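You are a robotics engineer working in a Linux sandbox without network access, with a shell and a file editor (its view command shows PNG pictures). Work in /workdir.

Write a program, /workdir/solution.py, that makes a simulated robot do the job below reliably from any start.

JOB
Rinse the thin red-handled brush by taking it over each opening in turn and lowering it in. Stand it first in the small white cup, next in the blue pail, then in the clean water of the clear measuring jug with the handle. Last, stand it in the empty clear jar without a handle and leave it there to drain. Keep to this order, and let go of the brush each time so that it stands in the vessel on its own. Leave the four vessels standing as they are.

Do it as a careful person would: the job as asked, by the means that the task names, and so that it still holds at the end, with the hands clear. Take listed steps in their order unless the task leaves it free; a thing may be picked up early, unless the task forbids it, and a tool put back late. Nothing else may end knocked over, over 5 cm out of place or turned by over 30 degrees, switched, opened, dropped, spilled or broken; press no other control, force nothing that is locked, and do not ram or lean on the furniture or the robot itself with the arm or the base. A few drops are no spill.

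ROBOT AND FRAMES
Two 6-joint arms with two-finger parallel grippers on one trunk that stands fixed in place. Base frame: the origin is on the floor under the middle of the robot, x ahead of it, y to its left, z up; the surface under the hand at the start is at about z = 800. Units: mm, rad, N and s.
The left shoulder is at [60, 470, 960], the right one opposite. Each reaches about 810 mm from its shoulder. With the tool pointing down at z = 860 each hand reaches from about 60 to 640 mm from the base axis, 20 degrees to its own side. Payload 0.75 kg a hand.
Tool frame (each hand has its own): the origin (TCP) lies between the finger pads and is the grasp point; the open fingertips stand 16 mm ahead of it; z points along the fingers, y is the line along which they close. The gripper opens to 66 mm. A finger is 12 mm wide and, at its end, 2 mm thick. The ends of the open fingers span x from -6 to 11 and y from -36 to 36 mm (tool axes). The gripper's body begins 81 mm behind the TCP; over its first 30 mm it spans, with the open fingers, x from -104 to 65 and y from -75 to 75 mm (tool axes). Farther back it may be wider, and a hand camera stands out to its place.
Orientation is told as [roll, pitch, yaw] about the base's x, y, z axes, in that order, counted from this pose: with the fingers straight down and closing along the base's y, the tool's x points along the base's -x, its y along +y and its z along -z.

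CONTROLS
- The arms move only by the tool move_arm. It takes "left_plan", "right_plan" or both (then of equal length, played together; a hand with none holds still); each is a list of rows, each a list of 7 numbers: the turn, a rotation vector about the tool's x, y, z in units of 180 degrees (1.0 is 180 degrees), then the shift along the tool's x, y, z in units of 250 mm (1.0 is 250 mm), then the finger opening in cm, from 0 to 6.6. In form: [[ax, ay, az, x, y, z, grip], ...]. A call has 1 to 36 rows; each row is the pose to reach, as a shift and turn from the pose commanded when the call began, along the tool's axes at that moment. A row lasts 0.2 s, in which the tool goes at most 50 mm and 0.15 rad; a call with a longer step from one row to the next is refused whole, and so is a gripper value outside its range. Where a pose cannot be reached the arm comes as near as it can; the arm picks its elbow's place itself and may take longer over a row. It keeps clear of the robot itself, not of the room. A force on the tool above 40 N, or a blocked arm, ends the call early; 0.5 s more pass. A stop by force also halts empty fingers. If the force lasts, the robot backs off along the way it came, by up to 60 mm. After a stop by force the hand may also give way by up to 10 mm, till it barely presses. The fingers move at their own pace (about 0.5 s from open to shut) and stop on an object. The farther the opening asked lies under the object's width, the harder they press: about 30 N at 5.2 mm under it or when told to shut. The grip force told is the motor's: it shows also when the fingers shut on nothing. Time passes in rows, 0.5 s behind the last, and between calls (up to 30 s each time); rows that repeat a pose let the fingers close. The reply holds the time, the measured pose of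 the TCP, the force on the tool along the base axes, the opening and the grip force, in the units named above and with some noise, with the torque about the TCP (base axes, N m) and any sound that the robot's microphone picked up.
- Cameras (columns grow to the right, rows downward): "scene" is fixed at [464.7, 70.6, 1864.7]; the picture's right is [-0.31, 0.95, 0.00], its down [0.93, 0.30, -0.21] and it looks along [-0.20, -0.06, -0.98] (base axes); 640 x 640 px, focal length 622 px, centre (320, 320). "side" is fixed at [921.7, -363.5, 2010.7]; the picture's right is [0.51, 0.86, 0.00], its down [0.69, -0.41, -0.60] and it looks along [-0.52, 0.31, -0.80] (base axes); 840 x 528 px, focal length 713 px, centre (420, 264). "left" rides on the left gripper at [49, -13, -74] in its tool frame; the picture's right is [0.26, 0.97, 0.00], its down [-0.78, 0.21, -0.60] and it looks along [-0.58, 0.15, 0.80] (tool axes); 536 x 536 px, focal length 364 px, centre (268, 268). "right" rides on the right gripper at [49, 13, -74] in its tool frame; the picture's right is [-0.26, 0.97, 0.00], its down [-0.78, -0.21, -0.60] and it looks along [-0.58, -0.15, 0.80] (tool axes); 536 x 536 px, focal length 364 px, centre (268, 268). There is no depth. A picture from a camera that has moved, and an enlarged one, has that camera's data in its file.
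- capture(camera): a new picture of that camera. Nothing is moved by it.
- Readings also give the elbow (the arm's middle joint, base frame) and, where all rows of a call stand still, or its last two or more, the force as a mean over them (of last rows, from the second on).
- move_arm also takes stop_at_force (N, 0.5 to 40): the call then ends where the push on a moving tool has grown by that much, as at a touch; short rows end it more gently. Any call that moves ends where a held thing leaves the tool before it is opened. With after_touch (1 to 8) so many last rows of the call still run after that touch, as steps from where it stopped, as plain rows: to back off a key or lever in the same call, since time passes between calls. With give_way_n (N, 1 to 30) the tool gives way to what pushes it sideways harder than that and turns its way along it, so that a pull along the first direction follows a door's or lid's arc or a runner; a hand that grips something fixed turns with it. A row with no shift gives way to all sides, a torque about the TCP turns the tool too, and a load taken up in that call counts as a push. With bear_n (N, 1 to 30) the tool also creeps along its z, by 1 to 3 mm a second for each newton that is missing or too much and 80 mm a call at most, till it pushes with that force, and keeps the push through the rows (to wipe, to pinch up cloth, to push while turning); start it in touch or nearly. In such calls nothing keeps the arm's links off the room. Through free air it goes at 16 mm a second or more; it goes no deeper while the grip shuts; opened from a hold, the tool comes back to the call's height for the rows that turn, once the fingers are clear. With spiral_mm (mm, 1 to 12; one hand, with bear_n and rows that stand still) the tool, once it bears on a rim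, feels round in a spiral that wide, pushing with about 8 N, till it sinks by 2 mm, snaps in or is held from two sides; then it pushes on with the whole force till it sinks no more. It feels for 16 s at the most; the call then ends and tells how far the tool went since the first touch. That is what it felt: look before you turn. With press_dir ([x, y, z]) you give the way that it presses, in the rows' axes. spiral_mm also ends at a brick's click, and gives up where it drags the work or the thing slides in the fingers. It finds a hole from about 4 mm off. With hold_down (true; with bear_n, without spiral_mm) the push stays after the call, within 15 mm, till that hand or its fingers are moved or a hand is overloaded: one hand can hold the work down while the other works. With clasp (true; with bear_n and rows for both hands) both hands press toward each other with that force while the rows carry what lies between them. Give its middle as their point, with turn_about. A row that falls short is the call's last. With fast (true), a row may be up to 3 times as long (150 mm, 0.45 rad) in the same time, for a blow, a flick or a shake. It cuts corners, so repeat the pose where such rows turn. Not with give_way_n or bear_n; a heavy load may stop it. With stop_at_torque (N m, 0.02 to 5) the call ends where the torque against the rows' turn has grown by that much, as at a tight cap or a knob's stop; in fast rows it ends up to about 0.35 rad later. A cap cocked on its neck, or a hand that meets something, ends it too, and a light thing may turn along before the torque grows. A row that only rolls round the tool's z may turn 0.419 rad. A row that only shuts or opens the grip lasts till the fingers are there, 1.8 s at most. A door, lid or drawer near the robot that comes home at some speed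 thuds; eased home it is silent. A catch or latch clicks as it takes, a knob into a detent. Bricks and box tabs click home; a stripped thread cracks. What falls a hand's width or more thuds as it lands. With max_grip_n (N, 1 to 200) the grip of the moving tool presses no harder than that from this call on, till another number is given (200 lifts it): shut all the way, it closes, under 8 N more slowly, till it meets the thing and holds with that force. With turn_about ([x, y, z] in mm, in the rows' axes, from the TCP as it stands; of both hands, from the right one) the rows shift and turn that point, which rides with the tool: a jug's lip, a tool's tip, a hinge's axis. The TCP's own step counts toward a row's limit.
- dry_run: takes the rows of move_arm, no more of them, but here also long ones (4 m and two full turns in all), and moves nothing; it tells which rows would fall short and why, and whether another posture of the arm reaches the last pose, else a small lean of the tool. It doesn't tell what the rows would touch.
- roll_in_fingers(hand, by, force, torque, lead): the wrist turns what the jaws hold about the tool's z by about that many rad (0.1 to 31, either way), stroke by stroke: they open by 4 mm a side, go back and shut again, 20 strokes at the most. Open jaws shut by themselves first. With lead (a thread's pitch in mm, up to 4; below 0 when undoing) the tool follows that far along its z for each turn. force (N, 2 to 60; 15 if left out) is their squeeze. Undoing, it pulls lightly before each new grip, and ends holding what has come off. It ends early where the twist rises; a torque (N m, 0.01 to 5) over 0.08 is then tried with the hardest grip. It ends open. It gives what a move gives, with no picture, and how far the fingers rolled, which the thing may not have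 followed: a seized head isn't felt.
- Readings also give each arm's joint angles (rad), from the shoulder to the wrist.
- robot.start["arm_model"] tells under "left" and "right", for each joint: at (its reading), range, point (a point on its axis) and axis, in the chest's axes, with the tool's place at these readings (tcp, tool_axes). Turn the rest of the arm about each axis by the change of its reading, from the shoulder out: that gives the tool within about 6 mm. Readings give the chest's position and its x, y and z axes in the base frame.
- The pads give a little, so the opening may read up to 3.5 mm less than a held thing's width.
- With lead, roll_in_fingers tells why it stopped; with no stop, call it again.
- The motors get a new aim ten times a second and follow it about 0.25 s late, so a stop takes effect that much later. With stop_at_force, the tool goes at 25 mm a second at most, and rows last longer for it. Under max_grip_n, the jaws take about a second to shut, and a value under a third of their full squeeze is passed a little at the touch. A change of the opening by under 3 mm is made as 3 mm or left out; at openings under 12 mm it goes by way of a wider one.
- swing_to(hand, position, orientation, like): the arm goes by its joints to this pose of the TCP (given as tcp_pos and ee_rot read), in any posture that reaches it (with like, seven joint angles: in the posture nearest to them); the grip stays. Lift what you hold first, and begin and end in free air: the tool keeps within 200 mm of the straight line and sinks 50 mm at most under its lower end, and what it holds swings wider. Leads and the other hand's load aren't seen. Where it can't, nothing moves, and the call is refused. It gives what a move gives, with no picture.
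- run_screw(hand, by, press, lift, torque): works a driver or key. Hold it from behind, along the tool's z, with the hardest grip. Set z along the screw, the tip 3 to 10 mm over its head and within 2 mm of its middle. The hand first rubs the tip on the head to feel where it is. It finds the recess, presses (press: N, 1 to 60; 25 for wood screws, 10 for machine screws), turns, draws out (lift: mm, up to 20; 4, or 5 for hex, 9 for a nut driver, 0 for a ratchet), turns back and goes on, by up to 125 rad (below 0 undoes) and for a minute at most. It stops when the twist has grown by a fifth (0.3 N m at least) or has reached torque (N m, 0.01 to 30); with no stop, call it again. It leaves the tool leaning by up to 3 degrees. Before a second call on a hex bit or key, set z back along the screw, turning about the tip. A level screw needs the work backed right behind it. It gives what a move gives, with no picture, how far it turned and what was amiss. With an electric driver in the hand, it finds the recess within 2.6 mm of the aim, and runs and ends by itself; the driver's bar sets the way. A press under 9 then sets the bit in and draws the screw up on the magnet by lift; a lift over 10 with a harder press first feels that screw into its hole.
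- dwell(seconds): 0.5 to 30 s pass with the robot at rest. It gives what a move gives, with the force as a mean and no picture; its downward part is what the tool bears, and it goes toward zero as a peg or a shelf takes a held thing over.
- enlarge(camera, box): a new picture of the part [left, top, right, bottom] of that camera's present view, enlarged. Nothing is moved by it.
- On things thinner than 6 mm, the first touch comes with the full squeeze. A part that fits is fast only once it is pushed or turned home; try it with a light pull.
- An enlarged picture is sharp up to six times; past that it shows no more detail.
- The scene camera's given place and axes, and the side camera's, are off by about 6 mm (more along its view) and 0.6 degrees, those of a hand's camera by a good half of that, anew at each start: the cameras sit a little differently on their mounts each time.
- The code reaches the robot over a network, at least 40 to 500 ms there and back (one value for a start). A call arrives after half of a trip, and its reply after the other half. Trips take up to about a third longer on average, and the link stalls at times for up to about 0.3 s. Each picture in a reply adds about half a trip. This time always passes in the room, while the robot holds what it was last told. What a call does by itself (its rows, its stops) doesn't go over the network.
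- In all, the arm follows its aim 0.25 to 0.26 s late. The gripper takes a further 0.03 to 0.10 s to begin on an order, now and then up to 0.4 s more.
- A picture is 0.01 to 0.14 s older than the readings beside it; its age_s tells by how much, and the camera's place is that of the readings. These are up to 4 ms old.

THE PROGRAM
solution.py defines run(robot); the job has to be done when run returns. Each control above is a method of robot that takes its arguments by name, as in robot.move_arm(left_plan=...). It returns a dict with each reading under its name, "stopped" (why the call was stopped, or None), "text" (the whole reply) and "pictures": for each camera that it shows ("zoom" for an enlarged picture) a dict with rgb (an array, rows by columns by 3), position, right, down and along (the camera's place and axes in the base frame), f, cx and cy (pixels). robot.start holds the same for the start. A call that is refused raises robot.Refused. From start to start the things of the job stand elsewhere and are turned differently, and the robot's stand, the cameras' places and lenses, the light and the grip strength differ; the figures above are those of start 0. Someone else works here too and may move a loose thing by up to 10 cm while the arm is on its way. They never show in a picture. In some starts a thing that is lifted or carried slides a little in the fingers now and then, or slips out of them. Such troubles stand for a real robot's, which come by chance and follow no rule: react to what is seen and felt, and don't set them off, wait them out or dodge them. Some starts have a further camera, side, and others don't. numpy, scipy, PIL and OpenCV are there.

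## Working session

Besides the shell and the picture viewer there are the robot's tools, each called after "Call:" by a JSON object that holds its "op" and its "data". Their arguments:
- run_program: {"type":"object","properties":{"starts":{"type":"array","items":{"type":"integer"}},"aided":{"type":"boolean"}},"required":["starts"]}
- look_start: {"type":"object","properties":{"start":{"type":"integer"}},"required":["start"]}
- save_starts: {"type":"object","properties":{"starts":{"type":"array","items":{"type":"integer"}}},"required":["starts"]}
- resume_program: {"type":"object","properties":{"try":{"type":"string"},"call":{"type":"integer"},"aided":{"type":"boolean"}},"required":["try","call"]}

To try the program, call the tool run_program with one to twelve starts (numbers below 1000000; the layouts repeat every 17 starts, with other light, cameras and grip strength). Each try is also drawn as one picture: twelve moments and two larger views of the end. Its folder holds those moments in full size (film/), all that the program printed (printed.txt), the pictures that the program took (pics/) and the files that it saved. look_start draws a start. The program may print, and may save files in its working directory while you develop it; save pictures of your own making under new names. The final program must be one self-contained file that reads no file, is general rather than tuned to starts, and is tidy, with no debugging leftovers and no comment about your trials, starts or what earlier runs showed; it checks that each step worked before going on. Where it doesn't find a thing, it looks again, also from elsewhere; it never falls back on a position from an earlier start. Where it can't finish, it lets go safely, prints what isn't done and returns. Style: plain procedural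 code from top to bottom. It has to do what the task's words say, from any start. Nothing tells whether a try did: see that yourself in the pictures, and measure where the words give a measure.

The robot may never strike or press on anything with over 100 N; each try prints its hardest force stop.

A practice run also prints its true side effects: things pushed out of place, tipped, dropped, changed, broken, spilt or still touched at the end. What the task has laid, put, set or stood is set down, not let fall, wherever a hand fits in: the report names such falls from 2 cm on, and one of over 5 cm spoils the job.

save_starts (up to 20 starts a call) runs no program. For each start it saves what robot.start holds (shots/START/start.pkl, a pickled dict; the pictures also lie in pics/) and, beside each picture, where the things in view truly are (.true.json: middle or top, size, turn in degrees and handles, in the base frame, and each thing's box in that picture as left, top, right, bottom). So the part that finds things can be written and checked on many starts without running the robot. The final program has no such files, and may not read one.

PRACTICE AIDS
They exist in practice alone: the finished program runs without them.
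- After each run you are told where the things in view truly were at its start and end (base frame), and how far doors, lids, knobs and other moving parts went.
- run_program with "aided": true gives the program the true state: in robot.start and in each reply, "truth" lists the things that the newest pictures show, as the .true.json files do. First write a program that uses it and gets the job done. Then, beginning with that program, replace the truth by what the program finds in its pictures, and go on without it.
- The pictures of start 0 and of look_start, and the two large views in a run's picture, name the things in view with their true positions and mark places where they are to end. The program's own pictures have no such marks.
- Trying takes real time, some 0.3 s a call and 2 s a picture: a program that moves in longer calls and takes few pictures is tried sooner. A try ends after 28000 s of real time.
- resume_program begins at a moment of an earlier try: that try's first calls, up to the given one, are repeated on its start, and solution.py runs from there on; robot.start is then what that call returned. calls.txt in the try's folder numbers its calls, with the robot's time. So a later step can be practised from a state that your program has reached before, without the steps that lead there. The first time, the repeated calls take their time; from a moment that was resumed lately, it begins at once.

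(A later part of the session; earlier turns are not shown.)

```bash
cd /workdir; ls; ls runs; cat runs/005_start0/printed.txt | head -150; ls runs/005_start0 runs/005_start0/pics runs/005_start0/film
```

```text
dev
pics
runs
shots
solution.py
src
start0
002_start0
003_start0
003_start3
003_start8
004_start0
005_start0
None [10.37 -0.45  1.1  -3.    0.75 12.37] [ 0.   2.3 -0.3]
None [-1.63  1.66 -3.64  2.    4.38  0.37] [-0.1 -0.2  1.1]
start {'name': 'red round brush', 'centre': [350.0, -220.0, 805.0], 'size': [210.0, 10.0, 10.0], 'yaw': 90.0, 'tilt': 1, 'foot_top_z': [798.0, 812.0]} tip [ 350.   -115.02  803.17] {}
    90 60 2.8 0.1
    90 -55 2.7 0.0
travel None [ 1.2  -1.47 -0.2 ]
slide None [ 2.4  -3.72  6.28]
width 8.5 [ 7.4  -1.82  6.08]
lift None [-2.3  -0.42 -6.32] 8.5
believed [ 347.99 -325.49  911.23] [-0.01  1.   -0.03]
lifted {'name': 'red round brush', 'centre': [347.0, -218.0, 907.0], 'size': [210.0, 10.0, 10.0], 'yaw': 89.0, 'tilt': 3, 'foot_top_z': [900.0, 915.0]} tip [ 348.83 -113.16  901.5 ] {}
place cup 0.7020939666283129 [300.  30.] [ 0.63  0.02  1.81 -0.5   0.96 -1.65]
travel None [-1.53  1.49 -6.86] 8.5
believed [ 483.56 -316.9  1076.91] [-0.25  0.4  -0.88]
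hover {'name': 'red round brush', 'centre': [459.0, -277.0, 982.0], 'size': [210.0, 10.0, 10.0], 'yaw': 121.0, 'tilt': 64, 'foot_top_z': [887.0, 1077.0]} tip [ 435.29 -237.55  887.63] {}
held (array([ 75.64,   0.21, -38.65]), array([-0.8 ,  0.01,  0.61]))
goal [ 427.   -220.88  805.  ] 28.26856568133314
slide None [-1.51  1.28 -3.63]
down {'name': 'red round brush', 'centre': [451.0, -264.0, 894.0], 'size': [210.0, 10.0, 10.0], 'yaw': 121.0, 'tilt': 62, 'foot_top_z': [801.0, 987.0]} tip [ 425.61 -221.75  801.29] {}
open {'name': 'red round brush', 'centre': [452.0, -266.0, 890.0], 'size': [210.0, 10.0, 10.0], 'yaw': 121.0, 'tilt': 59, 'foot_top_z': [800.0, 979.0]} tip [ 424.15 -219.65  800.  ] {}
back {'name': 'red round brush', 'centre': [452.0, -266.0, 890.0], 'size': [210.0, 10.0, 10.0], 'yaw': 121.0, 'tilt': 59, 'foot_top_z': [800.0, 979.0]} tip [ 424.15 -219.65  800.  ] {}
10s {'name': 'red round brush', 'centre': [452.0, -266.0, 890.0], 'size': [210.0, 10.0, 10.0], 'yaw': 121.0, 'tilt': 59, 'foot_top_z': [800.0, 979.0]} tip [ 424.15 -219.65  800.  ] {}
    22 -60 0.1 0.1
    22 -45 0.0 0.0
    22 -30 0.0 0.0
    22 30 0.0 0.0
    22 45 0.0 0.0
    22 60 0.1 0.1
travel None [-1.31 -0.37 -4.69]
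slide None [-0.33  2.56 -2.6 ]
width 6.5 [-0.33  2.66 -3.3 ]
lift None [ 0.22  0.42 -4.7 ] 6.5
believed [ 490.01 -325.25 1074.3 ] [-0.27  0.44 -0.86]
lifted {'name': 'red round brush', 'centre': [463.0, -282.0, 987.0], 'size': [210.0, 10.0, 10.0], 'yaw': 121.0, 'tilt': 59, 'foot_top_z': [898.0, 1077.0]} tip [ 435.15 -235.65  897.  ] {}
place pail 0.3121383705473332 [270.  30.] [ 0.64  0.32  1.06  0.01  1.44 -1.37]
travel None [ 0.1  -0.94 -3.7 ] 6.5
believed [ 470.15 -181.09 1101.13] [-0.    0.62 -0.79]
hover {'name': 'red round brush', 'centre': [471.0, -120.0, 1019.0], 'size': [210.0, 10.0, 10.0], 'yaw': 93.0, 'tilt': 68, 'foot_top_z': [936.0, 1102.0]} tip [468.94 -80.72 921.65] {}
held (array([ -5.32, -15.91, -22.52]), array([-0.28,  0.16,  0.95]))
goal [470. -35. 805.] 38.32004188999064
slide None [1.86 3.73 3.23]
down {'name': 'red round brush', 'centre': [467.0, -92.0, 900.0], 'size': [210.0, 10.0, 10.0], 'yaw': 95.0, 'tilt': 71, 'foot_top_z': [851.0, 949.0]} tip [464.02 -57.95 800.72] {}
open {'name': 'red round brush', 'centre': [465.0, -66.0, 868.0], 'size': [210.0, 10.0, 10.0], 'yaw': 94.0, 'tilt': 83, 'foot_top_z': [800.0, 936.0]} tip [464.11 -53.23 763.78] {}
back {'name': 'red round brush', 'centre': [465.0, -66.0, 868.0], 'size': [210.0, 10.0, 10.0], 'yaw': 94.0, 'tilt': 83, 'foot_top_z': [800.0, 936.0]} tip [464.11 -53.23 763.78] {}
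10s {'name': 'red round brush', 'centre': [465.0, -66.0, 868.0], 'size': [210.0, 10.0, 10.0], 'yaw': 94.0, 'tilt': 83, 'foot_top_z': [800.0, 936.0]} tip [464.11 -53.23 763.78] {}
again {'name': 'red round brush', 'centre': [465.0, -66.0, 868.0], 'size': [210.0, 10.0, 10.0], 'yaw': 94.0, 'tilt': 83, 'foot_top_z': [800.0, 936.0]} tip [464.11 -53.23 763.78] {}
    22 -60 8.6 0.5
    22 -45 inf 0.6
    22 -30 inf 0.6
    22 30 inf 0.6
    22 45 inf 0.6
    22 60 6.7 0.5
travel None [-1.41  1.68 -2.83]
slide None [-1.49 -0.27 -5.33]
width 0.0 [-1.09 -0.27 -5.53]
lift None [ 0.42 -0.5  -4.65] 0.0
believed [ 472.33  -76.18 1143.73] [-0.02  0.13 -0.99]
lifted {'name': 'red round brush', 'centre': [465.0, -66.0, 868.0], 'size': [210.0, 10.0, 10.0], 'yaw': 94.0, 'tilt': 83, 'foot_top_z': [800.0, 936.0]} tip [464.11 -53.23 763.78] {}
place jug 0.9016692709400266 [270. 210.] [-0.75  0.38  0.9  -0.04  1.18  0.42]
travel None [ 0.95 -1.4  -6.81] 0.0
believed [ 481.05   57.58 1155.38] [-0.01  0.44 -0.9 ]
hover {'name': 'red round brush', 'centre': [465.0, -66.0, 868.0], 'size': [210.0, 10.0, 10.0], 'yaw': 94.0, 'tilt': 83, 'foot_top_z': [800.0, 936.0]} tip [464.11 -53.23 763.78] {}
held (array([ -10.52, -113.24,  193.79]), array([ 0.68, -0.16,  0.72]))
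goal [480. 170. 805.] 25.643776899293176
slide None [-0.32 -0.02  1.56]
down {'name': 'red round brush', 'centre': [465.0, -66.0, 868.0], 'size': [210.0, 10.0, 10.0], 'yaw': 94.0, 'tilt': 83, 'foot_top_z': [800.0, 936.0]} tip [464.11 -53.23 763.78] {}
open {'name': 'red round brush', 'centre': [465.0, -66.0, 868.0], 'size': [210.0, 10.0, 10.0], 'yaw': 94.0, 'tilt': 83, 'foot_top_z': [800.0, 936.0]} tip [464.11 -53.23 763.78] {}
back {'name': 'red round brush', 'centre': [465.0, -66.0, 868.0], 'size': [210.0, 10.0, 10.0], 'yaw': 94.0, 'tilt': 83, 'foot_top_z': [800.0, 936.0]} tip [464.11 -53.23 763.78] {}
10s {'name': 'red round brush', 'centre': [465.0, -66.0, 868.0], 'size': [210.0, 10.0, 10.0], 'yaw': 94.0, 'tilt': 83, 'foot_top_z': [800.0, 936.0]} tip [464.11 -53.23 763.78] {}
    22 -60 4.1 5.6
    22 -45 1.6 4.2
    22 -30 inf 3.9
    22 30 inf 3.9
    22 45 0.2 4.2
    22 60 0.7 5.6
travel None [-2.28  1.7  18.91]
slide None [-0.47 -0.58  4.08]
width 0.0 [-0.27 -0.78  3.78]
lift None [-1.77  0.28  1.76] 0.0
believed [ 480.    124.85 1183.22] [-0.01  0.12 -0.99]
lifted {'name': 'red round brush', 'centre': [465.0, -66.0, 868.0], 'size': [210.0, 10.0, 10.0], 'yaw': 94.0, 'tilt': 83, 'foot_top_z': [800.0, 936.0]} tip [464.11 -53.23 763.78] {}
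place jar 5.379832027339929 [105.   0.] [-0.35 -0.53  2.02 -0.98  1.07  1.19]
travel None [-4.99  2.38  6.36] 0.0
believed [ 287.85  234.27 1204.  ] [ 0.1  -0.3  -0.95]
hover {'name': 'red round brush', 'centre': [465.0, -66.0, 868.0], 'size': [210.0, 10.0, 10.0], 'yaw': 94.0, 'tilt': 83, 'foot_top_z': [800.0, 936.0]} tip [464.11 -53.23 763.78] {}
held (array([ 40.56,  84.78, 406.86]), array([0.94, 0.01, 0.34]))
goal [315.18 149.68 805.  ] 18.04878290855806
slide None [  82.22 -173.29   65.32]
down {'name': 'red round brush', 'centre': [465.0, -66.0, 868.0], 'size': [210.0, 10.0, 10.0], 'yaw': 94.0, 'tilt': 83, 'foot_top_z': [800.0, 936.0]} tip [464.11 -53.23 763.78] {}
open {'name': 'red round brush', 'centre': [465.0, -66.0, 868.0], 'size': [210.0, 10.0, 10.0], 'yaw': 94.0, 'tilt': 83, 'foot_top_z': [800.0, 936.0]} tip [464.11 -53.23 763.78] {}
back {'name': 'red round brush', 'centre': [465.0, -66.0, 868.0], 'size': [210.0, 10.0, 10.0], 'yaw': 94.0, 'tilt': 83, 'foot_top_z': [800.0, 936.0]} tip [464.11 -53.23 763.78] {}
10s {'name': 'red round brush', 'centre': [465.0, -66.0, 868.0], 'size': [210.0, 10.0, 10.0], 'yaw': 94.0, 'tilt': 83, 'foot_top_z': [800.0, 936.0]} tip [464.11 -53.23 763.78] {}
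runs/005_start0:
calls.txt
film
film.png
pics
printed.txt
solution.py

runs/005_start0/film:
00_0s.png
01_13s.png
02_25s.png
03_43s.png
04_56s.png
05_62s.png
06_89s.png
07_99s.png
08_118s.png
09_135s.png
10_146s.png
11_161s.png

runs/005_start0/pics:
000_left.json
000_left.png
000_right.json
000_right.png
000_scene.json
000_scene.png
000_side.json
000_side.png
004_side.json
004_side.png
009_right.json
009_right.png
013_side.json
013_side.png
015_side.json
015_side.png
016_right.json
016_right.png
017_scene.json
017_scene.png
019_side.json
019_side.png
021_side.json
021_side.png
024_side.json
024_side.png
025_right.json
025_right.png
028_side.json
028_side.png
033_right.json
033_right.png
036_side.json
036_side.png
039_side.json
039_side.png
040_right.json
040_right.png
041_scene.json
041_scene.png
043_side.json
043_side.png
046_side.json
046_side.png
048_side.json
048_side.png
049_right.json
049_right.png
052_side.json
052_side.png
054_side.json
054_side.png
060_left.json
060_left.png
065_side.json
065_side.png
067_side.json
067_side.png
068_left.json
068_left.png
069_scene.json
069_scene.png
071_side.json
071_side.png
074_side.json
074_side.png
076_side.json
076_side.png
077_left.json
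077_left.png
080_side.json
080_side.png
085_left.json
085_left.png
090_side.json
090_side.png
092_side.json
092_side.png
093_left.json
093_left.png
094_scene.json
094_scene.png
099_side.json
099_side.png
101_side.json
101_side.png
103_side.json
103_side.png
104_left.json
104_left.png
107_side.json
107_side.png
```

```bash
cd /workdir; cat src/a_head.py src/b_kin.py
```

```text
import cv2
import numpy as np
from scipy.ndimage import map_coordinates, maximum_filter
from scipy.optimize import least_squares
from scipy.spatial import cKDTree
from scipy.spatial.transform import Rotation

TABLE = 800.0
UP = np.array([0.0, 0.0, 1.0])
TOOL_DOWN = np.diag([-1.0, 1.0, -1.0])
HANDS = ("right", "left")
OTHER = {"right": "left", "left": "right"}
SIDE = {"right": 1, "left": -1}

# Heights above the table and radii in mm. "water" and "ears" (handle, wire loop) are (height, radius);
# "toe" is how far past the middle of the floor the bristles are set down.
VESSELS = {
    "cup": dict(height=71, inner=32.6, outer=35.3, foot=25, water=(35, 27.8), ears=None, toe=14, clear=False),
    "pail": dict(height=112, inner=81.3, outer=87.2, foot=72, water=(52, 74.8), ears=(98, 115), toe=15, clear=False),
    "jug": dict(height=145, inner=58.2, outer=60, foot=49.5, water=(31, 49.7), ears=(130, 100), toe=20, clear=True),
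    "jar": dict(height=170, inner=44.5, outer=49.5, foot=46.5, water=None, ears=None, toe=20, clear=True),
}
ORDER = ("cup", "pail", "jug", "jar")
FLOOR = TABLE + 5

# The brush, measured from the butt of its handle.
BRUSH_LENGTH = 210.0
HANDLE_LENGTH = 145.0
PROFILE = ([0, 4, 33, 57, 87, 105, 145, 195, 210], [1.5, 2.65, 3.5, 4.0, 4.5, 4.8, 4.3, 3.6, 0.5])

FINGER_X = 3.0
JOINT_LOW = np.array([-2.9, -1.6, 0.55, -2.9, 0.2, -2.9])
JOINT_HIGH = np.array([2.9, 1.15, 2.9, 2.9, 2.12, 2.9])


# ---------------------------------------------------------------- geometry and kinematics

def unit(v):
    return v / (np.linalg.norm(v, axis=-1, keepdims=True) + 1e-12)


def turn(axis, angle):
    """Rotation matrices about the y (1) or z (2) axis for an array of angles."""
    angle = np.asarray(angle, float)
    R = np.zeros(angle.shape + (3, 3))
    i, j = (axis + 1) % 3, (axis + 2) % 3
    R[..., axis, axis] = 1
    R[..., i, i] = R[..., j, j] = np.cos(angle)
    R[..., j, i] = np.sin(angle)
    R[..., i, j] = -np.sin(angle)
    return R


def rotate(R, v):
    return np.einsum("...ij,...j->...i", R, v)


def from_rotvec(w):
    return Rotation.from_rotvec(w).as_matrix()


def to_rotvec(R):
    return Rotation.from_matrix(R).as_rotvec()


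def attitude(azimuth, lean, roll):
    """A frame whose z points down along a rod that leans towards the azimuth."""
    return turn(2, azimuth) @ turn(1, lean) @ turn(2, roll) @ np.diag([1.0, -1.0, -1.0])


def lean_of(axis):
    return np.arctan2(-axis[1], -axis[0]), np.arccos(np.clip(-axis[2], -1, 1))


def brush_radius(s):
    return np.interp(s, *PROFILE)


def make_arm(start, hand):
    model = start["arm_model"][hand]
    shoulder, elbow, wrist = np.array(model["point"])[[1, 3, 5]]
    bend = np.arccos(unit(elbow - shoulder) @ unit(wrist - elbow))
    arm = dict(name=hand, shoulder=shoulder + start["chest position"], upper=np.linalg.norm(elbow - shoulder),
               fore=np.linalg.norm(wrist - elbow), tool=np.linalg.norm(model["tcp"] - wrist),
               crank=model["at"][3] - bend, signs=np.array([SIDE[hand], 1, 1, SIDE[hand], 1, SIDE[hand]]),
               shift=np.zeros(3), twist=np.eye(3), opening=66.0, held=None)
    note_readings(arm, start)
    arm["command"] = arm["q"] - sum(joint_lag(arm["q"])) / 2
    return arm


def note_readings(arm, reply):
    hand = arm["name"]
    arm["p"] = np.array(reply[hand + "_tcp_pos"], float)
    arm["R"] = Rotation.from_euler("xyz", reply[hand + "_ee_rot"]).as_matrix() @ TOOL_DOWN
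    arm["q"] = np.delete(reply[hand + "_joint angles"], 2) * arm["signs"]
    arm["width"] = reply[hand + "_gripper_width"]


def forward(arm, q):
    """Tool position, tool axes and elbow position as the motors would read them."""
    base = turn(2, q[..., 0])
    elbow = arm["shoulder"] + arm["upper"] * (base @ turn(1, q[..., 1] + arm["crank"]))[..., 2]
    forearm = base @ turn(1, q[..., 1] + q[..., 2])
    R = forearm @ turn(2, q[..., 3]) @ turn(1, q[..., 4]) @ turn(2, q[..., 5])
    return elbow + arm["fore"] * forearm[..., 2] + arm["tool"] * R[..., 2], R, elbow


def true_pose(arm, q=None):
    """Where the tool really is, by the last correction that its camera gave."""
    p, R = (arm["p"], arm["R"]) if q is None else forward(arm, q)[:2]
    return p + arm["shift"], arm["twist"] @ R


def inverse(arm, p, R):
    """Joint angles that really bring the tool to p, R; out of reach, the elbow comes out straight."""
    R = arm["twist"].T @ R
    w = p - arm["shift"] - arm["tool"] * R[..., 2] - arm["shoulder"]
    a, b = arm["upper"], arm["fore"]
    bend = np.arccos(np.clip(((w * w).sum(-1) - a * a - b * b) / (2 * a * b), -1, 1))
    waist = np.arctan2(w[..., 1], w[..., 0])
    upper = np.arctan2(np.hypot(w[..., 0], w[..., 1]), w[..., 2]) - np.arctan2(b * np.sin(bend), a + b * np.cos(bend))
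    M = np.swapaxes(turn(2, waist) @ turn(1, upper + bend), -1, -2) @ R
    return np.stack([waist, upper - arm["crank"], bend + arm["crank"], np.arctan2(M[..., 1, 2], M[..., 0, 2]),
                     np.arccos(np.clip(M[..., 2, 2], -1, 1)), np.arctan2(M[..., 2, 1], -M[..., 2, 0])], -1)


def joint_room(q):
    return np.minimum(q - JOINT_LOW, JOINT_HIGH - q).min(-1)


def gripper_balls(opening):
    """Balls (x, y, z, radius) in tool axes that cover the fingers, and those that cover the rest of the hand."""
    fingers = [(FINGER_X + sx * x, sy * (opening / 2 + r * 0.8), z, r) for sx in (-1, 1) for sy in (-1, 1)
               for x, z, r in ((3, 14, 3), (4, 7, 3.5), (6, -1, 4.5), (9, -14, 6), (13, -30, 8), (17, -54, 13))]
    body = [(0, y, -96, 26) for y in (-58, -29, 0, 29, 58)]
    body += [(0, 0, -128, 36), (0, 0, -165, 36), (0, 0, -200, 42), (-48, 0, -118, 20),
             (-86, -8, -107, 32), (-86, 8, -107, 32), (55, -12, -81, 17), (55, 12, -81, 17)]
    return np.array(fingers, float), np.array(body, float)


def gap_to_segment(r, z, a, b):
    dr, dz = b[0] - a[0], b[1] - a[1]
    t = np.clip(((r - a[0]) * dr + (z - a[1]) * dz) / (dr * dr + dz * dz), 0, 1)
    return np.hypot(r - a[0] - t * dr, z - a[1] - t * dz)


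def gap_to_vessels(places, P):
    """Distance from points to the nearest wall or handle of any vessel."""
    gap = np.full(P.shape[:-1], 500.0)
    for name, xy in places.items():
        v = VESSELS[name]
        r, z = np.hypot(P[..., 0] - xy[0], P[..., 1] - xy[1]), P[..., 2] - TABLE
        wall = (v["outer"] - v["inner"]) / 2
        gap = np.minimum(gap, gap_to_segment(r, z, (v["foot"], 0), (v["inner"] + wall, v["height"] - wall)) - wall)
        if v["ears"]:
            gap = np.minimum(gap, gap_to_segment(r, z, (v["outer"], v["ears"][0]), v["ears"][::-1]) - 3)
    return gap


def gap_to_furniture(P):
    """Height of points above the table, or above the plate that carries the arms."""
    return np.minimum(P[..., 2] - TABLE, np.maximum(P[..., 0] - 215, P[..., 2] - 860))


def arm_balls(arm, q, opening):
    """Centres and radii of the balls that cover fingers, hand and forearm, and how many belong to the fingers."""
    fingers, body = gripper_balls(opening)
    balls = np.vstack([fingers, body])
    p, R = true_pose(arm, q)
    P = p[..., None, :] + balls[:, :3] @ np.swapaxes(R, -1, -2)
    wrist, elbow = (p - arm["tool"] * R[..., 2])[..., None, :], forward(arm, q)[2][..., None, :]
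    forearm = wrist + (elbow - wrist) * np.linspace(0.15, 1, 6)[:, None]
    return np.concatenate([P, forearm], -2), np.r_[balls[:, 3], [40] * 6], len(fingers)


def clearance(world, arm, q, opening):
    """Least free space round the arm; the fingers may come nearer to things than the rest, and touch the table."""
    P, radii, n = arm_balls(arm, q, opening)
    gap = gap_to_vessels(world["places"], P) - radii
    furniture = gap_to_furniture(P[..., n:, :]) - radii[n:]
    return np.minimum(gap[..., :n].min(-1) + 5, np.minimum(gap[..., n:], furniture).min(-1))


def brush_points(butt, axis, count=22):
    return butt[..., None, :] + axis[..., None, :] * np.linspace(0, BRUSH_LENGTH, count)[:, None]


def held_brush(arm, q=None):
    p, R = true_pose(arm, q)
    return p + rotate(R, arm["held"][0]), rotate(R, arm["held"][1])


# ---------------------------------------------------------------- moving

def joint_lag(q):
    """Where each sticky joint comes to rest, relative to its command, after turning forwards and backwards."""
    return (np.array([-0.003, 0.002, -0.001, -0.003, -0.003, -0.005]),
            np.array([0.003, 0.027 + 0.018 * max(q[1], -0.2), 0.014, 0.005, 0.004, 0.003]))


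def move_rows(robot, arm, rows):
    reply = robot.move_arm(**{arm["name"] + "_plan": rows})
    note_readings(arm, reply)
    return reply["stopped"]


def follow(robot, arm, waypoints, step=25.0):
    """Leads the joints through the waypoints, ahead of their lag. Returns why the arm stopped early, or None."""
    q, lag = arm["q"], arm["q"] - arm["command"]
    commands = [arm["command"]]
    for goal in waypoints:
        low, high = joint_lag(goal)
        lag = np.where(goal > q + 0.0015, low, np.where(goal < q - 0.0015, high, lag))
        q = np.where(np.abs(goal - q) > 0.0015, goal, q)
        p, R, _ = forward(arm, np.linspace(commands[-1], q - lag, 17))
        length = np.linalg.norm(np.diff(p, axis=0), axis=1).max() * 16
        angle = np.linalg.norm(to_rotvec(np.swapaxes(R[:-1], 1, 2) @ R[1:]), axis=1).max() * 16
        count = int(max(length / step, angle / min(0.13, step / 200))) + 1
        commands += list(np.linspace(commands[-1], q - lag, count + 1)[1:])
    commands.append(commands[-1])
    for first in range(0, len(commands) - 1, 22):
        p, R, _ = forward(arm, np.array(commands[first:first + 23]))
        rows = np.c_[to_rotvec(R[0].T @ R[1:]) / np.pi, (p[1:] - p[0]) @ R[0] / 250, [arm["opening"] / 10] * len(p[1:])]
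        stopped = move_rows(robot, arm, rows.tolist())
        low, high = joint_lag(arm["q"])
        if stopped:
            arm["command"] = arm["q"] - (low + high) / 2
            return stopped
    arm["command"] = arm["q"] - np.clip(arm["q"] - commands[-1], low - 0.008, high + 0.008)
    return None


def line_to(arm, p, R, start=None):
    """Joint waypoints along the straight line from the present (or given) posture to a true tool pose."""
    p0, R0 = true_pose(arm, start)
    w = to_rotvec(R0.T @ R)
    t = np.linspace(0, 1, int(max(np.linalg.norm(p - p0) / 18, np.linalg.norm(w) / 0.09)) + 2)[1:, None]
    return inverse(arm, p0 + (p - p0) * t, R0 @ from_rotvec(w * t))


def slide_to(robot, arm, p, R, step=20.0):
    return follow(robot, arm, line_to(arm, p, R), step)


def set_fingers(robot, arm, opening):
    arm["opening"] = opening
    return move_rows(robot, arm, [[0, 0, 0, 0, 0, 0, opening / 10]])


def route_clearance(world, arm, route):
    q = np.vstack([np.linspace(a, b, 25) for a, b in zip(route, route[1:])])
    P, radii, _ = arm_balls(arm, q, arm["opening"])
    gap = np.minimum(clearance(world, arm, q, arm["opening"]), (gap_to_furniture(P) - radii).min(-1))
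    if arm["held"] is not None:
        B = brush_points(*held_brush(arm, q))
        gap = np.minimum(gap, np.minimum(gap_to_vessels(world["places"], B), gap_to_furniture(B)).min(-1) - 4)
    elif world["brush"] is not None:
        B = brush_points(*world["brush"], 12)
        gap = np.minimum(gap, (np.linalg.norm(P[:, :, None] - B, axis=-1).min(-1) - radii).min(-1))
    other = world["arms"][OTHER[arm["name"]]]
    Q, other_radii, _ = arm_balls(other, other["q"], other["opening"])
    gap = np.minimum(gap, (np.linalg.norm(P[:, :, None] - Q, axis=-1) - other_radii - radii[:, None]).min((1, 2)) - 30)
    need = np.minimum(np.minimum(gap[0], gap[-1]) - 2 + 3 * np.minimum(np.arange(len(q)), np.arange(len(q))[::-1]), 30)
    return (gap - need).min()


def travel(robot, world, arm, goal):
    """Goes to a posture by the lowest route that keeps clear of everything."""
    routes = [[arm["q"], goal]]
    for lift in (0.06, 0.12, 0.2, 0.3, 0.45, 0.6):
        raised = np.array([0, -lift, 0, 0, 0, 0])
        routes.append([arm["q"], (arm["q"] + goal) / 2 + raised, goal])
        routes.append([arm["q"], arm["q"] + raised, goal + raised, goal])
    margins = []
    for route in routes:
        margins.append(route_clearance(world, arm, route))
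        if margins[-1] >= 0:
            break
    return follow(robot, arm, routes[int(np.argmax(margins))][1:], 35.0)
```

```bash
cd /workdir; cat src/c_plan.py dev/p4.py; cat dev/fit0.py
```

```text
# ---------------------------------------------------------------- planning

OPENING = 34.0
STANDOFF = 65.0
HOVER = 28.0
RIM_GAP = 6.0


def pinch_hold(station, angle, depth):
    """Butt and axis, in tool axes, of a brush pinched at a station along it, at an angle to the fingers."""
    axis = np.array([np.sin(angle), 0, np.cos(angle)])
    return np.array([FINGER_X, 0, depth]) - station * axis, axis


def tool_for(hold, tip, frame):
    """Tool pose that puts the bristles of the held brush at the tip, with the brush along the frame's z."""
    butt, axis = hold
    x = unit(np.cross([0, 1, 0], axis))
    R = frame @ np.array([x, np.cross(axis, x), axis])
    return tip - rotate(R, butt + BRUSH_LENGTH * axis), R


def stance(world, name, azimuth):
    """Bristle position, lean and point above the opening for a brush that stands just short of the rim."""
    v, xy = VESSELS[name], world["places"][name]
    towards = np.stack([np.cos(azimuth), np.sin(azimuth), 0 * azimuth], -1)
    rise = TABLE + v["height"] - FLOOR
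    run = v["toe"] + v["inner"] - RIM_GAP
    lean = np.arctan2(run, rise) - np.arcsin(4.5 / np.hypot(run, rise))
    return np.r_[xy, FLOOR] - v["toe"] * towards, lean, np.r_[xy, TABLE + v["height"] + HOVER]


def posture_cost(world, arm, poses, opening):
    """Cost of passing through poses, each an array of candidates: high where space or joint range is short."""
    q = np.stack([inverse(arm, p, R) for p, R in poses])
    room = joint_room(q).min(0)
    able = (room > 0) & (np.abs(np.diff(q, axis=0)).max((0, -1)) < 1.2)
    gap = clearance(world, arm, q[:, able], opening).min(0)
    cost = np.full(room.shape, np.inf)
    cost[able] = (np.maximum(0, 30 - gap) / 10) ** 2 + 30 * np.maximum(0, 10 - gap) + (np.maximum(0, 0.3 - room[able]) / 0.12) ** 2
    cost[able] += (np.maximum(0, 0.95 - q[:, able, 2].min(0)) / 0.3) ** 2 + (np.maximum(0, 0.6 - q[:, able, 4].min(0)) / 0.25) ** 2
    cost[able] += 0.3 * (q[0, able, 3] ** 2) + 2 * (1 + poses[0][1][able][:, 2, 2]) ** 2
    cost[able] = np.where(gap > 2, cost[able], np.inf)
    return cost, q


ROLLS = np.radians(np.arange(0, 360, 15))
AZIMUTHS = np.radians(np.arange(0, 360, 15))


def placing_costs(world, arm, hold, name):
    """Costs and postures, by azimuth and roll, of standing the held brush in a vessel."""
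    azimuth, roll = np.meshgrid(AZIMUTHS, ROLLS, indexing="ij")
    tip, lean, above = stance(world, name, azimuth)
    frame = attitude(azimuth, lean, roll)
    p, R = tool_for(hold, tip, frame)
    cost, q = posture_cost(world, arm, [tool_for(hold, above, frame), (p, R), (p - STANDOFF * R[..., 2], R)], OPENING)
    B = brush_points(tip - BRUSH_LENGTH * frame[..., 2], frame[..., 2], 8)
    others = {k: xy for k, xy in world["places"].items() if k != name}
    return cost + (np.maximum(0, 45 - gap_to_vessels(others, B).min(-1)) / 10) ** 2, q[0]


def lift_goal(world, tip, source):
    """Where the bristles go when the brush is taken up: above the vessel's middle, or straight up from the table."""
    if source:
        return np.r_[world["places"][source], TABLE + VESSELS[source]["height"] + HOVER]
    return tip + 110 * UP


def taking_costs(world, arm, hold, tip, frame, source):
    p, R = tool_for(hold, tip, frame)
    poses = [(p, R), (p - STANDOFF * R[..., 2], R), tool_for(hold, lift_goal(world, tip, source), frame)]
    return posture_cost(world, arm, poses, OPENING)

import pickle
NM={'mixing cup':'cup','water pail':'pail','measuring jug':'jug','clear water jar':'jar'}
def truexy(truth):
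    o={}
    for t in truth:
        if t['name'] in NM:
            c=np.array(t['centre'][:2]); a=np.radians(t['yaw'])
            if NM[t['name']]=='jug':
                d=np.array(t['handles'][0][:2])-c; c=c-15*d/np.linalg.norm(d)
            if NM[t['name']]=='pail': c=c+2*np.array([np.sin(a),-np.cos(a)])
            o[NM[t['name']]]=c
    return o
def run(robot):
    np.set_printoptions(precision=2, suppress=True, linewidth=200)
    world = dict(places=truexy(robot.start['truth']), brush=None, arms={h: make_arm(robot.start, h) for h in HANDS})
    def truth(tag, cam='side'):
        tr = robot.capture(camera=cam)['truth']
        t = [t for t in tr if 'brush' in t['name']]
        if not t: print(tag, 'unseen'); return
        t = t[0]; a = np.radians(t['yaw']); c = np.array(t['centre']); tl = np.radians(t['tilt'])
        ax = np.array([np.cos(a)*np.cos(tl), np.sin(a)*np.cos(tl), -np.sin(tl)])
        print(tag, t, 'tip', c+105*ax, {k: v-world['places'][k] for k, v in truexy(tr).items() if np.abs(v-world['places'][k]).max() > 1})
        return c-105*ax, ax
    for h in HANDS:
        arm = world['arms'][h]
        q = inverse(arm, np.array([330, -470*SIDE[h], 1150.]), TOOL_DOWN)
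        print(travel(robot, world, arm, q), (arm['q']-q)*1000, arm['p']-forward(arm, q)[0])
    arm = world['arms']['right']
    butt, axis = truth('start')
    def take(butt, axis, source, target, holds):
        world['brush'] = (butt, axis)
        az, lean = lean_of(axis); best = (np.inf,)
        for st, ang, dep in holds:
            hold = pinch_hold(st, np.radians(ang), dep)
            frame = attitude(az, lean, ROLLS)
            c, q = taking_costs(world, arm, hold, butt+210*axis, frame, source)
            if not source: c = c + np.where(np.abs(tool_for(hold, butt, frame)[1][:, 2, 1]) > .05, np.inf, 0)
            c2 = placing_costs(world, arm, hold, target)[0].min()
            print('   ', st, ang, c.min().round(1), c2.round(1))
            if c.min()+c2 < best[0]: best = (c.min()+c2, hold, frame[c.argmin()], q[1, c.argmin()])
        _, hold, frame, q = best
        set_fingers(robot, arm, OPENING)
        print('travel', travel(robot, world, arm, q), arm['p']-forward(arm, q)[0])
        p, R = tool_for(hold, butt+210*axis, frame)
        if not source: p = p - 6*UP
        print('slide', slide_to(robot, arm, p, R, 12), arm['p']-p)
        robot.capture(camera=arm['name'])
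        set_fingers(robot, arm, 0); print('width', arm['width'], arm['p']-p)
        arm['held'] = hold
        p, R = tool_for(hold, lift_goal(world, butt+210*axis, source), frame)
        print('lift', slide_to(robot, arm, p, R, 15), arm['p']-p, arm['width'])
        print('believed', *held_brush(arm)); truth('lifted')
    def put(name):
        c, q = placing_costs(world, arm, arm['held'], name)
        c = c + .3*np.abs(q-arm['q']).sum(-1)
        i, j = np.unravel_index(c.argmin(), c.shape); print('place', name, c[i, j], np.degrees([AZIMUTHS[i], ROLLS[j]]), q[i, j])
        print('travel', travel(robot, world, arm, q[i, j]), arm['p']-forward(arm, q[i, j])[0], arm['width'])
        print('believed', *held_brush(arm)); b, u = truth('hover')
        robot.capture(camera=arm['name']); robot.capture(camera='scene')
        p, R = true_pose(arm); arm['held'] = (R.T@(b-p), R.T@u); print('held', arm['held'])
        tip, lean, above = stance(world, name, AZIMUTHS[i]); print('goal', tip, np.degrees(lean))
        p, R = tool_for(arm['held'], tip, attitude(AZIMUTHS[i], lean, ROLLS[j]))
        print('slide', slide_to(robot, arm, p, R, 10), arm['p']-p)
        truth('down')
        set_fingers(robot, arm, OPENING); arm['held'] = None
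        truth('open')
        slide_to(robot, arm, p-STANDOFF*R[:, 2], R)
        truth('back'); robot.capture(camera=arm['name'])
        robot.dwell(seconds=10)
        return truth('10s')
    take(butt, axis, None, 'cup', [(90, 60, 13), (90, -55, 13)])
    b, u = put('cup')
    H = [(22, a, 6) for a in (-60, -45, -30, 30, 45, 60)]
    take(b, u, 'cup', 'pail', H)
    b, u = put('pail')
    q = inverse(arm, np.array([330, -470, 1150.]), TOOL_DOWN); travel(robot, world, arm, q)
    arm = world['arms']['left']
    b, u = truth('again')
    take(b, u, 'pail', 'jug', H)
    b, u = put('jug')
    take(b, u, 'jug', 'jar', H)
    b, u = put('jar')
import sys; sys.path.insert(0,'dev')
from base import *
import cv2
from scipy.spatial import cKDTree
from scipy.ndimage import maximum_filter
np.set_printoptions(precision=1,suppress=True,linewidth=200)
TZ=800
VS={'cup':dict(h=71,ri=32.6,ro=35.3,foot=25,water=(35,27.8),clear=False),
    'pail':dict(h=112,ri=81.3,ro=87.2,foot=72,water=(52,74.8),clear=False),
    'jug':dict(h=145,ri=58.5,ro=60,foot=49.5,water=(31,49.7),clear=True),
    'jar':dict(h=170,ri=44.5,ro=49.5,foot=46.5,water=None,clear=True)}
NM={'mixing cup':'cup','water pail':'pail','measuring jug':'jug','clear water jar':'jar'}
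def truexy(truth):
    o={}
    for t in truth:
        if t['name'] in NM:
            c=np.array(t['centre'][:2]); a=np.radians(t['yaw'])
            if NM[t['name']]=='jug':
                d=np.array(t['handles'][0][:2])-c; c=c-15*d/np.linalg.norm(d)
            if NM[t['name']]=='pail': c=c+2*np.array([np.sin(a),-np.cos(a)])
            o[NM[t['name']]]=c
    return o
def camR(c): 
    M=np.stack([c['right'],c['down'],c['along']],1); u,_,vt=np.linalg.svd(M); return u@vt
def edgels(rgb,s=1.1):
    g=np.log(rgb.astype(np.float32)+25)
    g=cv2.GaussianBlur(g,(0,0),s)
    gx=cv2.Sobel(g,cv2.CV_32F,1,0)/8; gy=cv2.Sobel(g,cv2.CV_32F,0,1)/8
    a=(gx*gx-gy*gy).mean(2); b=(2*gx*gy).mean(2); m=np.hypot(a,b)**.5
    th=np.arctan2(b,a)/2; nx,ny=np.cos(th),np.sin(th)
    H,W=m.shape; X,Y=np.meshgrid(np.arange(W,dtype=np.float32),np.arange(H,dtype=np.float32))
    m1=cv2.remap(m,X+nx,Y+ny,cv2.INTER_LINEAR); m0=cv2.remap(m,X-nx,Y-ny,cv2.INTER_LINEAR)
    noise=np.percentile(m,35)+3e-4
    k=(m>m1)&(m>=m0)&(m>2.5*noise); k[:3]=k[-3:]=False; k[:,:3]=k[:,-3:]=False
    o=(0.5*(m1-m0)/(2*m-m1-m0+1e-9))[k]
    n=np.stack([nx[k],ny[k]],1); u=np.stack([X[k],Y[k]],1)+.5+o[:,None]*n
    w=m[k]**2/(m[k]**2+(4*noise)**2)
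    return u,n,w
def hidden(P,C,xy):
    hid=np.zeros(len(P),bool)
    for v,c in xy.items():
        S=VS[v]
        if S['clear']: continue
        zs=TZ+np.linspace(0,S['h'],12); rs=np.linspace(S['foot'],S['ri'],12)
        t=(zs[None]-P[:,2:])/(C[2]-P[:,2:])
        d=np.linalg.norm(P[:,None,:2]+t[...,None]*(C[:2]-P[:,:2])[:,None]-c,axis=2)
        up=t>0.004
        ins=(d<rs-1.0)&up; 
        hid|=ins.any(1)&~((d[:,-1]<S['ri']-1)&(np.linalg.norm(P[:,:2]-c,axis=1)<S['ri'])&(P[:,2]>TZ+5))
    return hid
def outline(v,c,C,step=4):
    S=VS[v]; P=[];T=[]
    for z,r in [(S['h'],S['ri']),(S['h'],S['ro']),(0,S['foot'])]+([S['water']] if S['water'] else []):
        a=np.linspace(0,2*np.pi,int(2*np.pi*r/step),endpoint=False)
        P.append(np.stack([c[0]+r*np.cos(a),c[1]+r*np.sin(a),TZ+z+0*a],1)); T.append(np.stack([-np.sin(a),np.cos(a),0*a],1))
    return np.vstack(P),np.vstack(T)
def model(xy,C):
    o=[outline(v,c,C) for v,c in xy.items()]
    P=np.vstack([a for a,b in o]);T=np.vstack([b for a,b in o])
    k=~hidden(P,C,xy); return P[k],T[k]
def pj(c,C,R,P):
    d=(P-C)@R; return d[...,:2]/np.maximum(d[...,2:],1)*c['f']+[c['cx'],c['cy']]
def pjn(c,C,R,P,T):
    u=pj(c,C,R,P); t=pj(c,C,R,P+T*.1)-u; t/=np.linalg.norm(t,axis=-1,keepdims=True)+1e-12
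    return u,np.stack([-t[...,1],t[...,0]],-1)
def field(E,shape,s,sc=1):
    u,n,w=E; H,W=shape[0]//sc,shape[1]//sc
    z=(n[:,0]+1j*n[:,1])**2; F=np.zeros((H+1,W+1,4),np.float32)
    np.add.at(F,((u[:,1]/sc).astype(int),(u[:,0]/sc).astype(int)),np.stack([z.real,z.imag,(z*z).real,(z*z).imag],1)*w[:,None])
    return cv2.GaussianBlur(F,(0,0),s/sc)*np.sqrt(2*np.pi)*s/sc/sc/2
def lookup(F,u,n,sc=1):
    z=(n[...,0]+1j*n[...,1])**2; z2=z*z
    i=(u/sc).astype(int); ok=(u[...,0]>=0)&(u[...,1]>=0)&(i[...,0]<F.shape[1])&(i[...,1]<F.shape[0])
    f=F[np.where(ok,i[...,1],0),np.where(ok,i[...,0],0)]
    return ok*(f[...,0]*z.real+f[...,1]*z.imag+f[...,2]*z2.real+f[...,3]*z2.imag)
def icp(c,E,tree,C0,R0_,C,R,P,T,sp,sr,scales=(6,4,3,2,1.5,1,1,.7,.7)):
    eu,en,ew=E
    for s in scales:
        u,n=pjn(c,C,R,P,T); z=(n[:,0]+1j*n[:,1])**2
        d,j=tree.query(np.c_[u,6*z.real,6*z.imag])
        r=((eu[j]-u)*n).sum(1); w=ew[j]/(1+(r/s)**2)**2*(d<3*s+3)*(np.abs((en[j]*n).sum(1))>.94)
        J=np.zeros((len(P),6))
        for k in range(3):
            e=np.eye(3)[k]
            J[:,k]=((pj(c,C+e*.1,R,P)-u)*n).sum(1)/.1
            J[:,3+k]=((pj(c,C,Rot.from_rotvec(e*1e-4).as_matrix()@R,P)-u)*n).sum(1)/1e-4
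        x=np.r_[C-C0,Rot.from_matrix(R@R0_.T).as_rotvec()]; L=np.diag([sp**-2]*3+[sr**-2]*3)
        w=w/(s*s*4)
        Hs=J.T@(J*w[:,None])+L
        dx=np.linalg.solve(Hs,J.T@(w*r)-L@x)
        C=C+dx[:3]; R=Rot.from_rotvec(dx[3:]).as_matrix()@R
    return C,R,(w*s*s*4).sum(),np.sqrt(np.diag(np.linalg.inv(Hs)))
def register(c,xy,span=9,sp=8,sr=.08):
    E=edgels(c['rgb']); eu,en,ew=E; z=(en[:,0]+1j*en[:,1])**2
    tree=cKDTree(np.c_[eu,6*z.real,6*z.imag])
    C0=np.array(c['position']); Rc=camR(c); P,T=model(xy,C0)
    u=pj(c,C0,Rc,P); H,W=c['rgb'].shape[:2]; k=(u>-60).all(1)&(u<[W+60,H+60]).all(1)&((P-C0)@Rc[:,2]>30); P,T=P[k],T[k]
    F=field(E,(H,W),3)
    g=np.radians(np.arange(-span,span+.1,.6)); gr=np.radians(np.arange(-6,6.1,2))*span/9
    W3=np.stack(np.meshgrid(g,g,gr,indexing='ij'),-1); Rs=Rc@Rot.from_rotvec(W3.reshape(-1,3)).as_matrix()
    q=slice(None,None,max(1,len(P)//200))
    S=np.concatenate([lookup(F,*pjn(c,C0,Rs[i:i+1000],P[q],T[q])).sum(1) for i in range(0,len(Rs),1000)]).reshape(W3.shape[:3])
    pk=np.flatnonzero(S==maximum_filter(S,3)); pk=pk[np.argsort(-S.ravel()[pk])[:6]]
    res=[icp(c,E,tree,C0,Rc,C0,Rs[i],P,T,sp,sr) for i in pk]
    return max(res,key=lambda r:r[2]),P
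def draw(c,C,R,P):
    im=c['rgb'].copy()
    for p in pj(c,C,R,P): 
        if abs(p).max()<2000: cv2.circle(im,(int(p[0]),int(p[1])),1,(255,255,0),-1)
    return im
if __name__=='__main__':
    out=[]
    for run in sys.argv[1:]:
        L=pickle.load(open(f'runs/{run}/log.pkl','rb')); xy=truexy(L[0][1]['truth']); tiles=[]
        for h,r in L[1:]:
            c=r['pictures'][h]; t0=time.time()
            (C,R,sc,sd),P=register(c,xy,*((2.4,6,.01) if h=='scene' else ()))
            D=R@camR(c).T; w=Rot.from_matrix(D).as_rotvec()
            if h=='scene': print('scene',C-c['position'],np.degrees(w),sc); continue
            p,Rt=pose(r,h); pt=C+D@(p-c['position'])
            print(h,'dp',pt-p,'tool',Rt.T@(pt-p),'w',np.degrees(w),'tool',np.degrees(Rt.T@w),'sc %d'%sc,'sd',sd[:3].max().round(1),np.degrees(sd[3:]).max().round(1),np.round(r[h+'_joint angles'],1))
            out.append((run,h,r[h+'_joint angles'],p,Rt,pt,D@Rt,sc,sd,r[h+'_ft_force']))
            tiles.append(draw(c,C,R,P))
        cv2.imwrite(f'dev/{run}.png',cv2.resize(np.vstack([np.hstack(tiles[i:i+6]) for i in range(0,24,6)]),None,fx=.62,fy=.62,interpolation=cv2.INTER_AREA)[...,::-1])
    pickle.dump(out,open('dev/err.pkl','wb'))
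```

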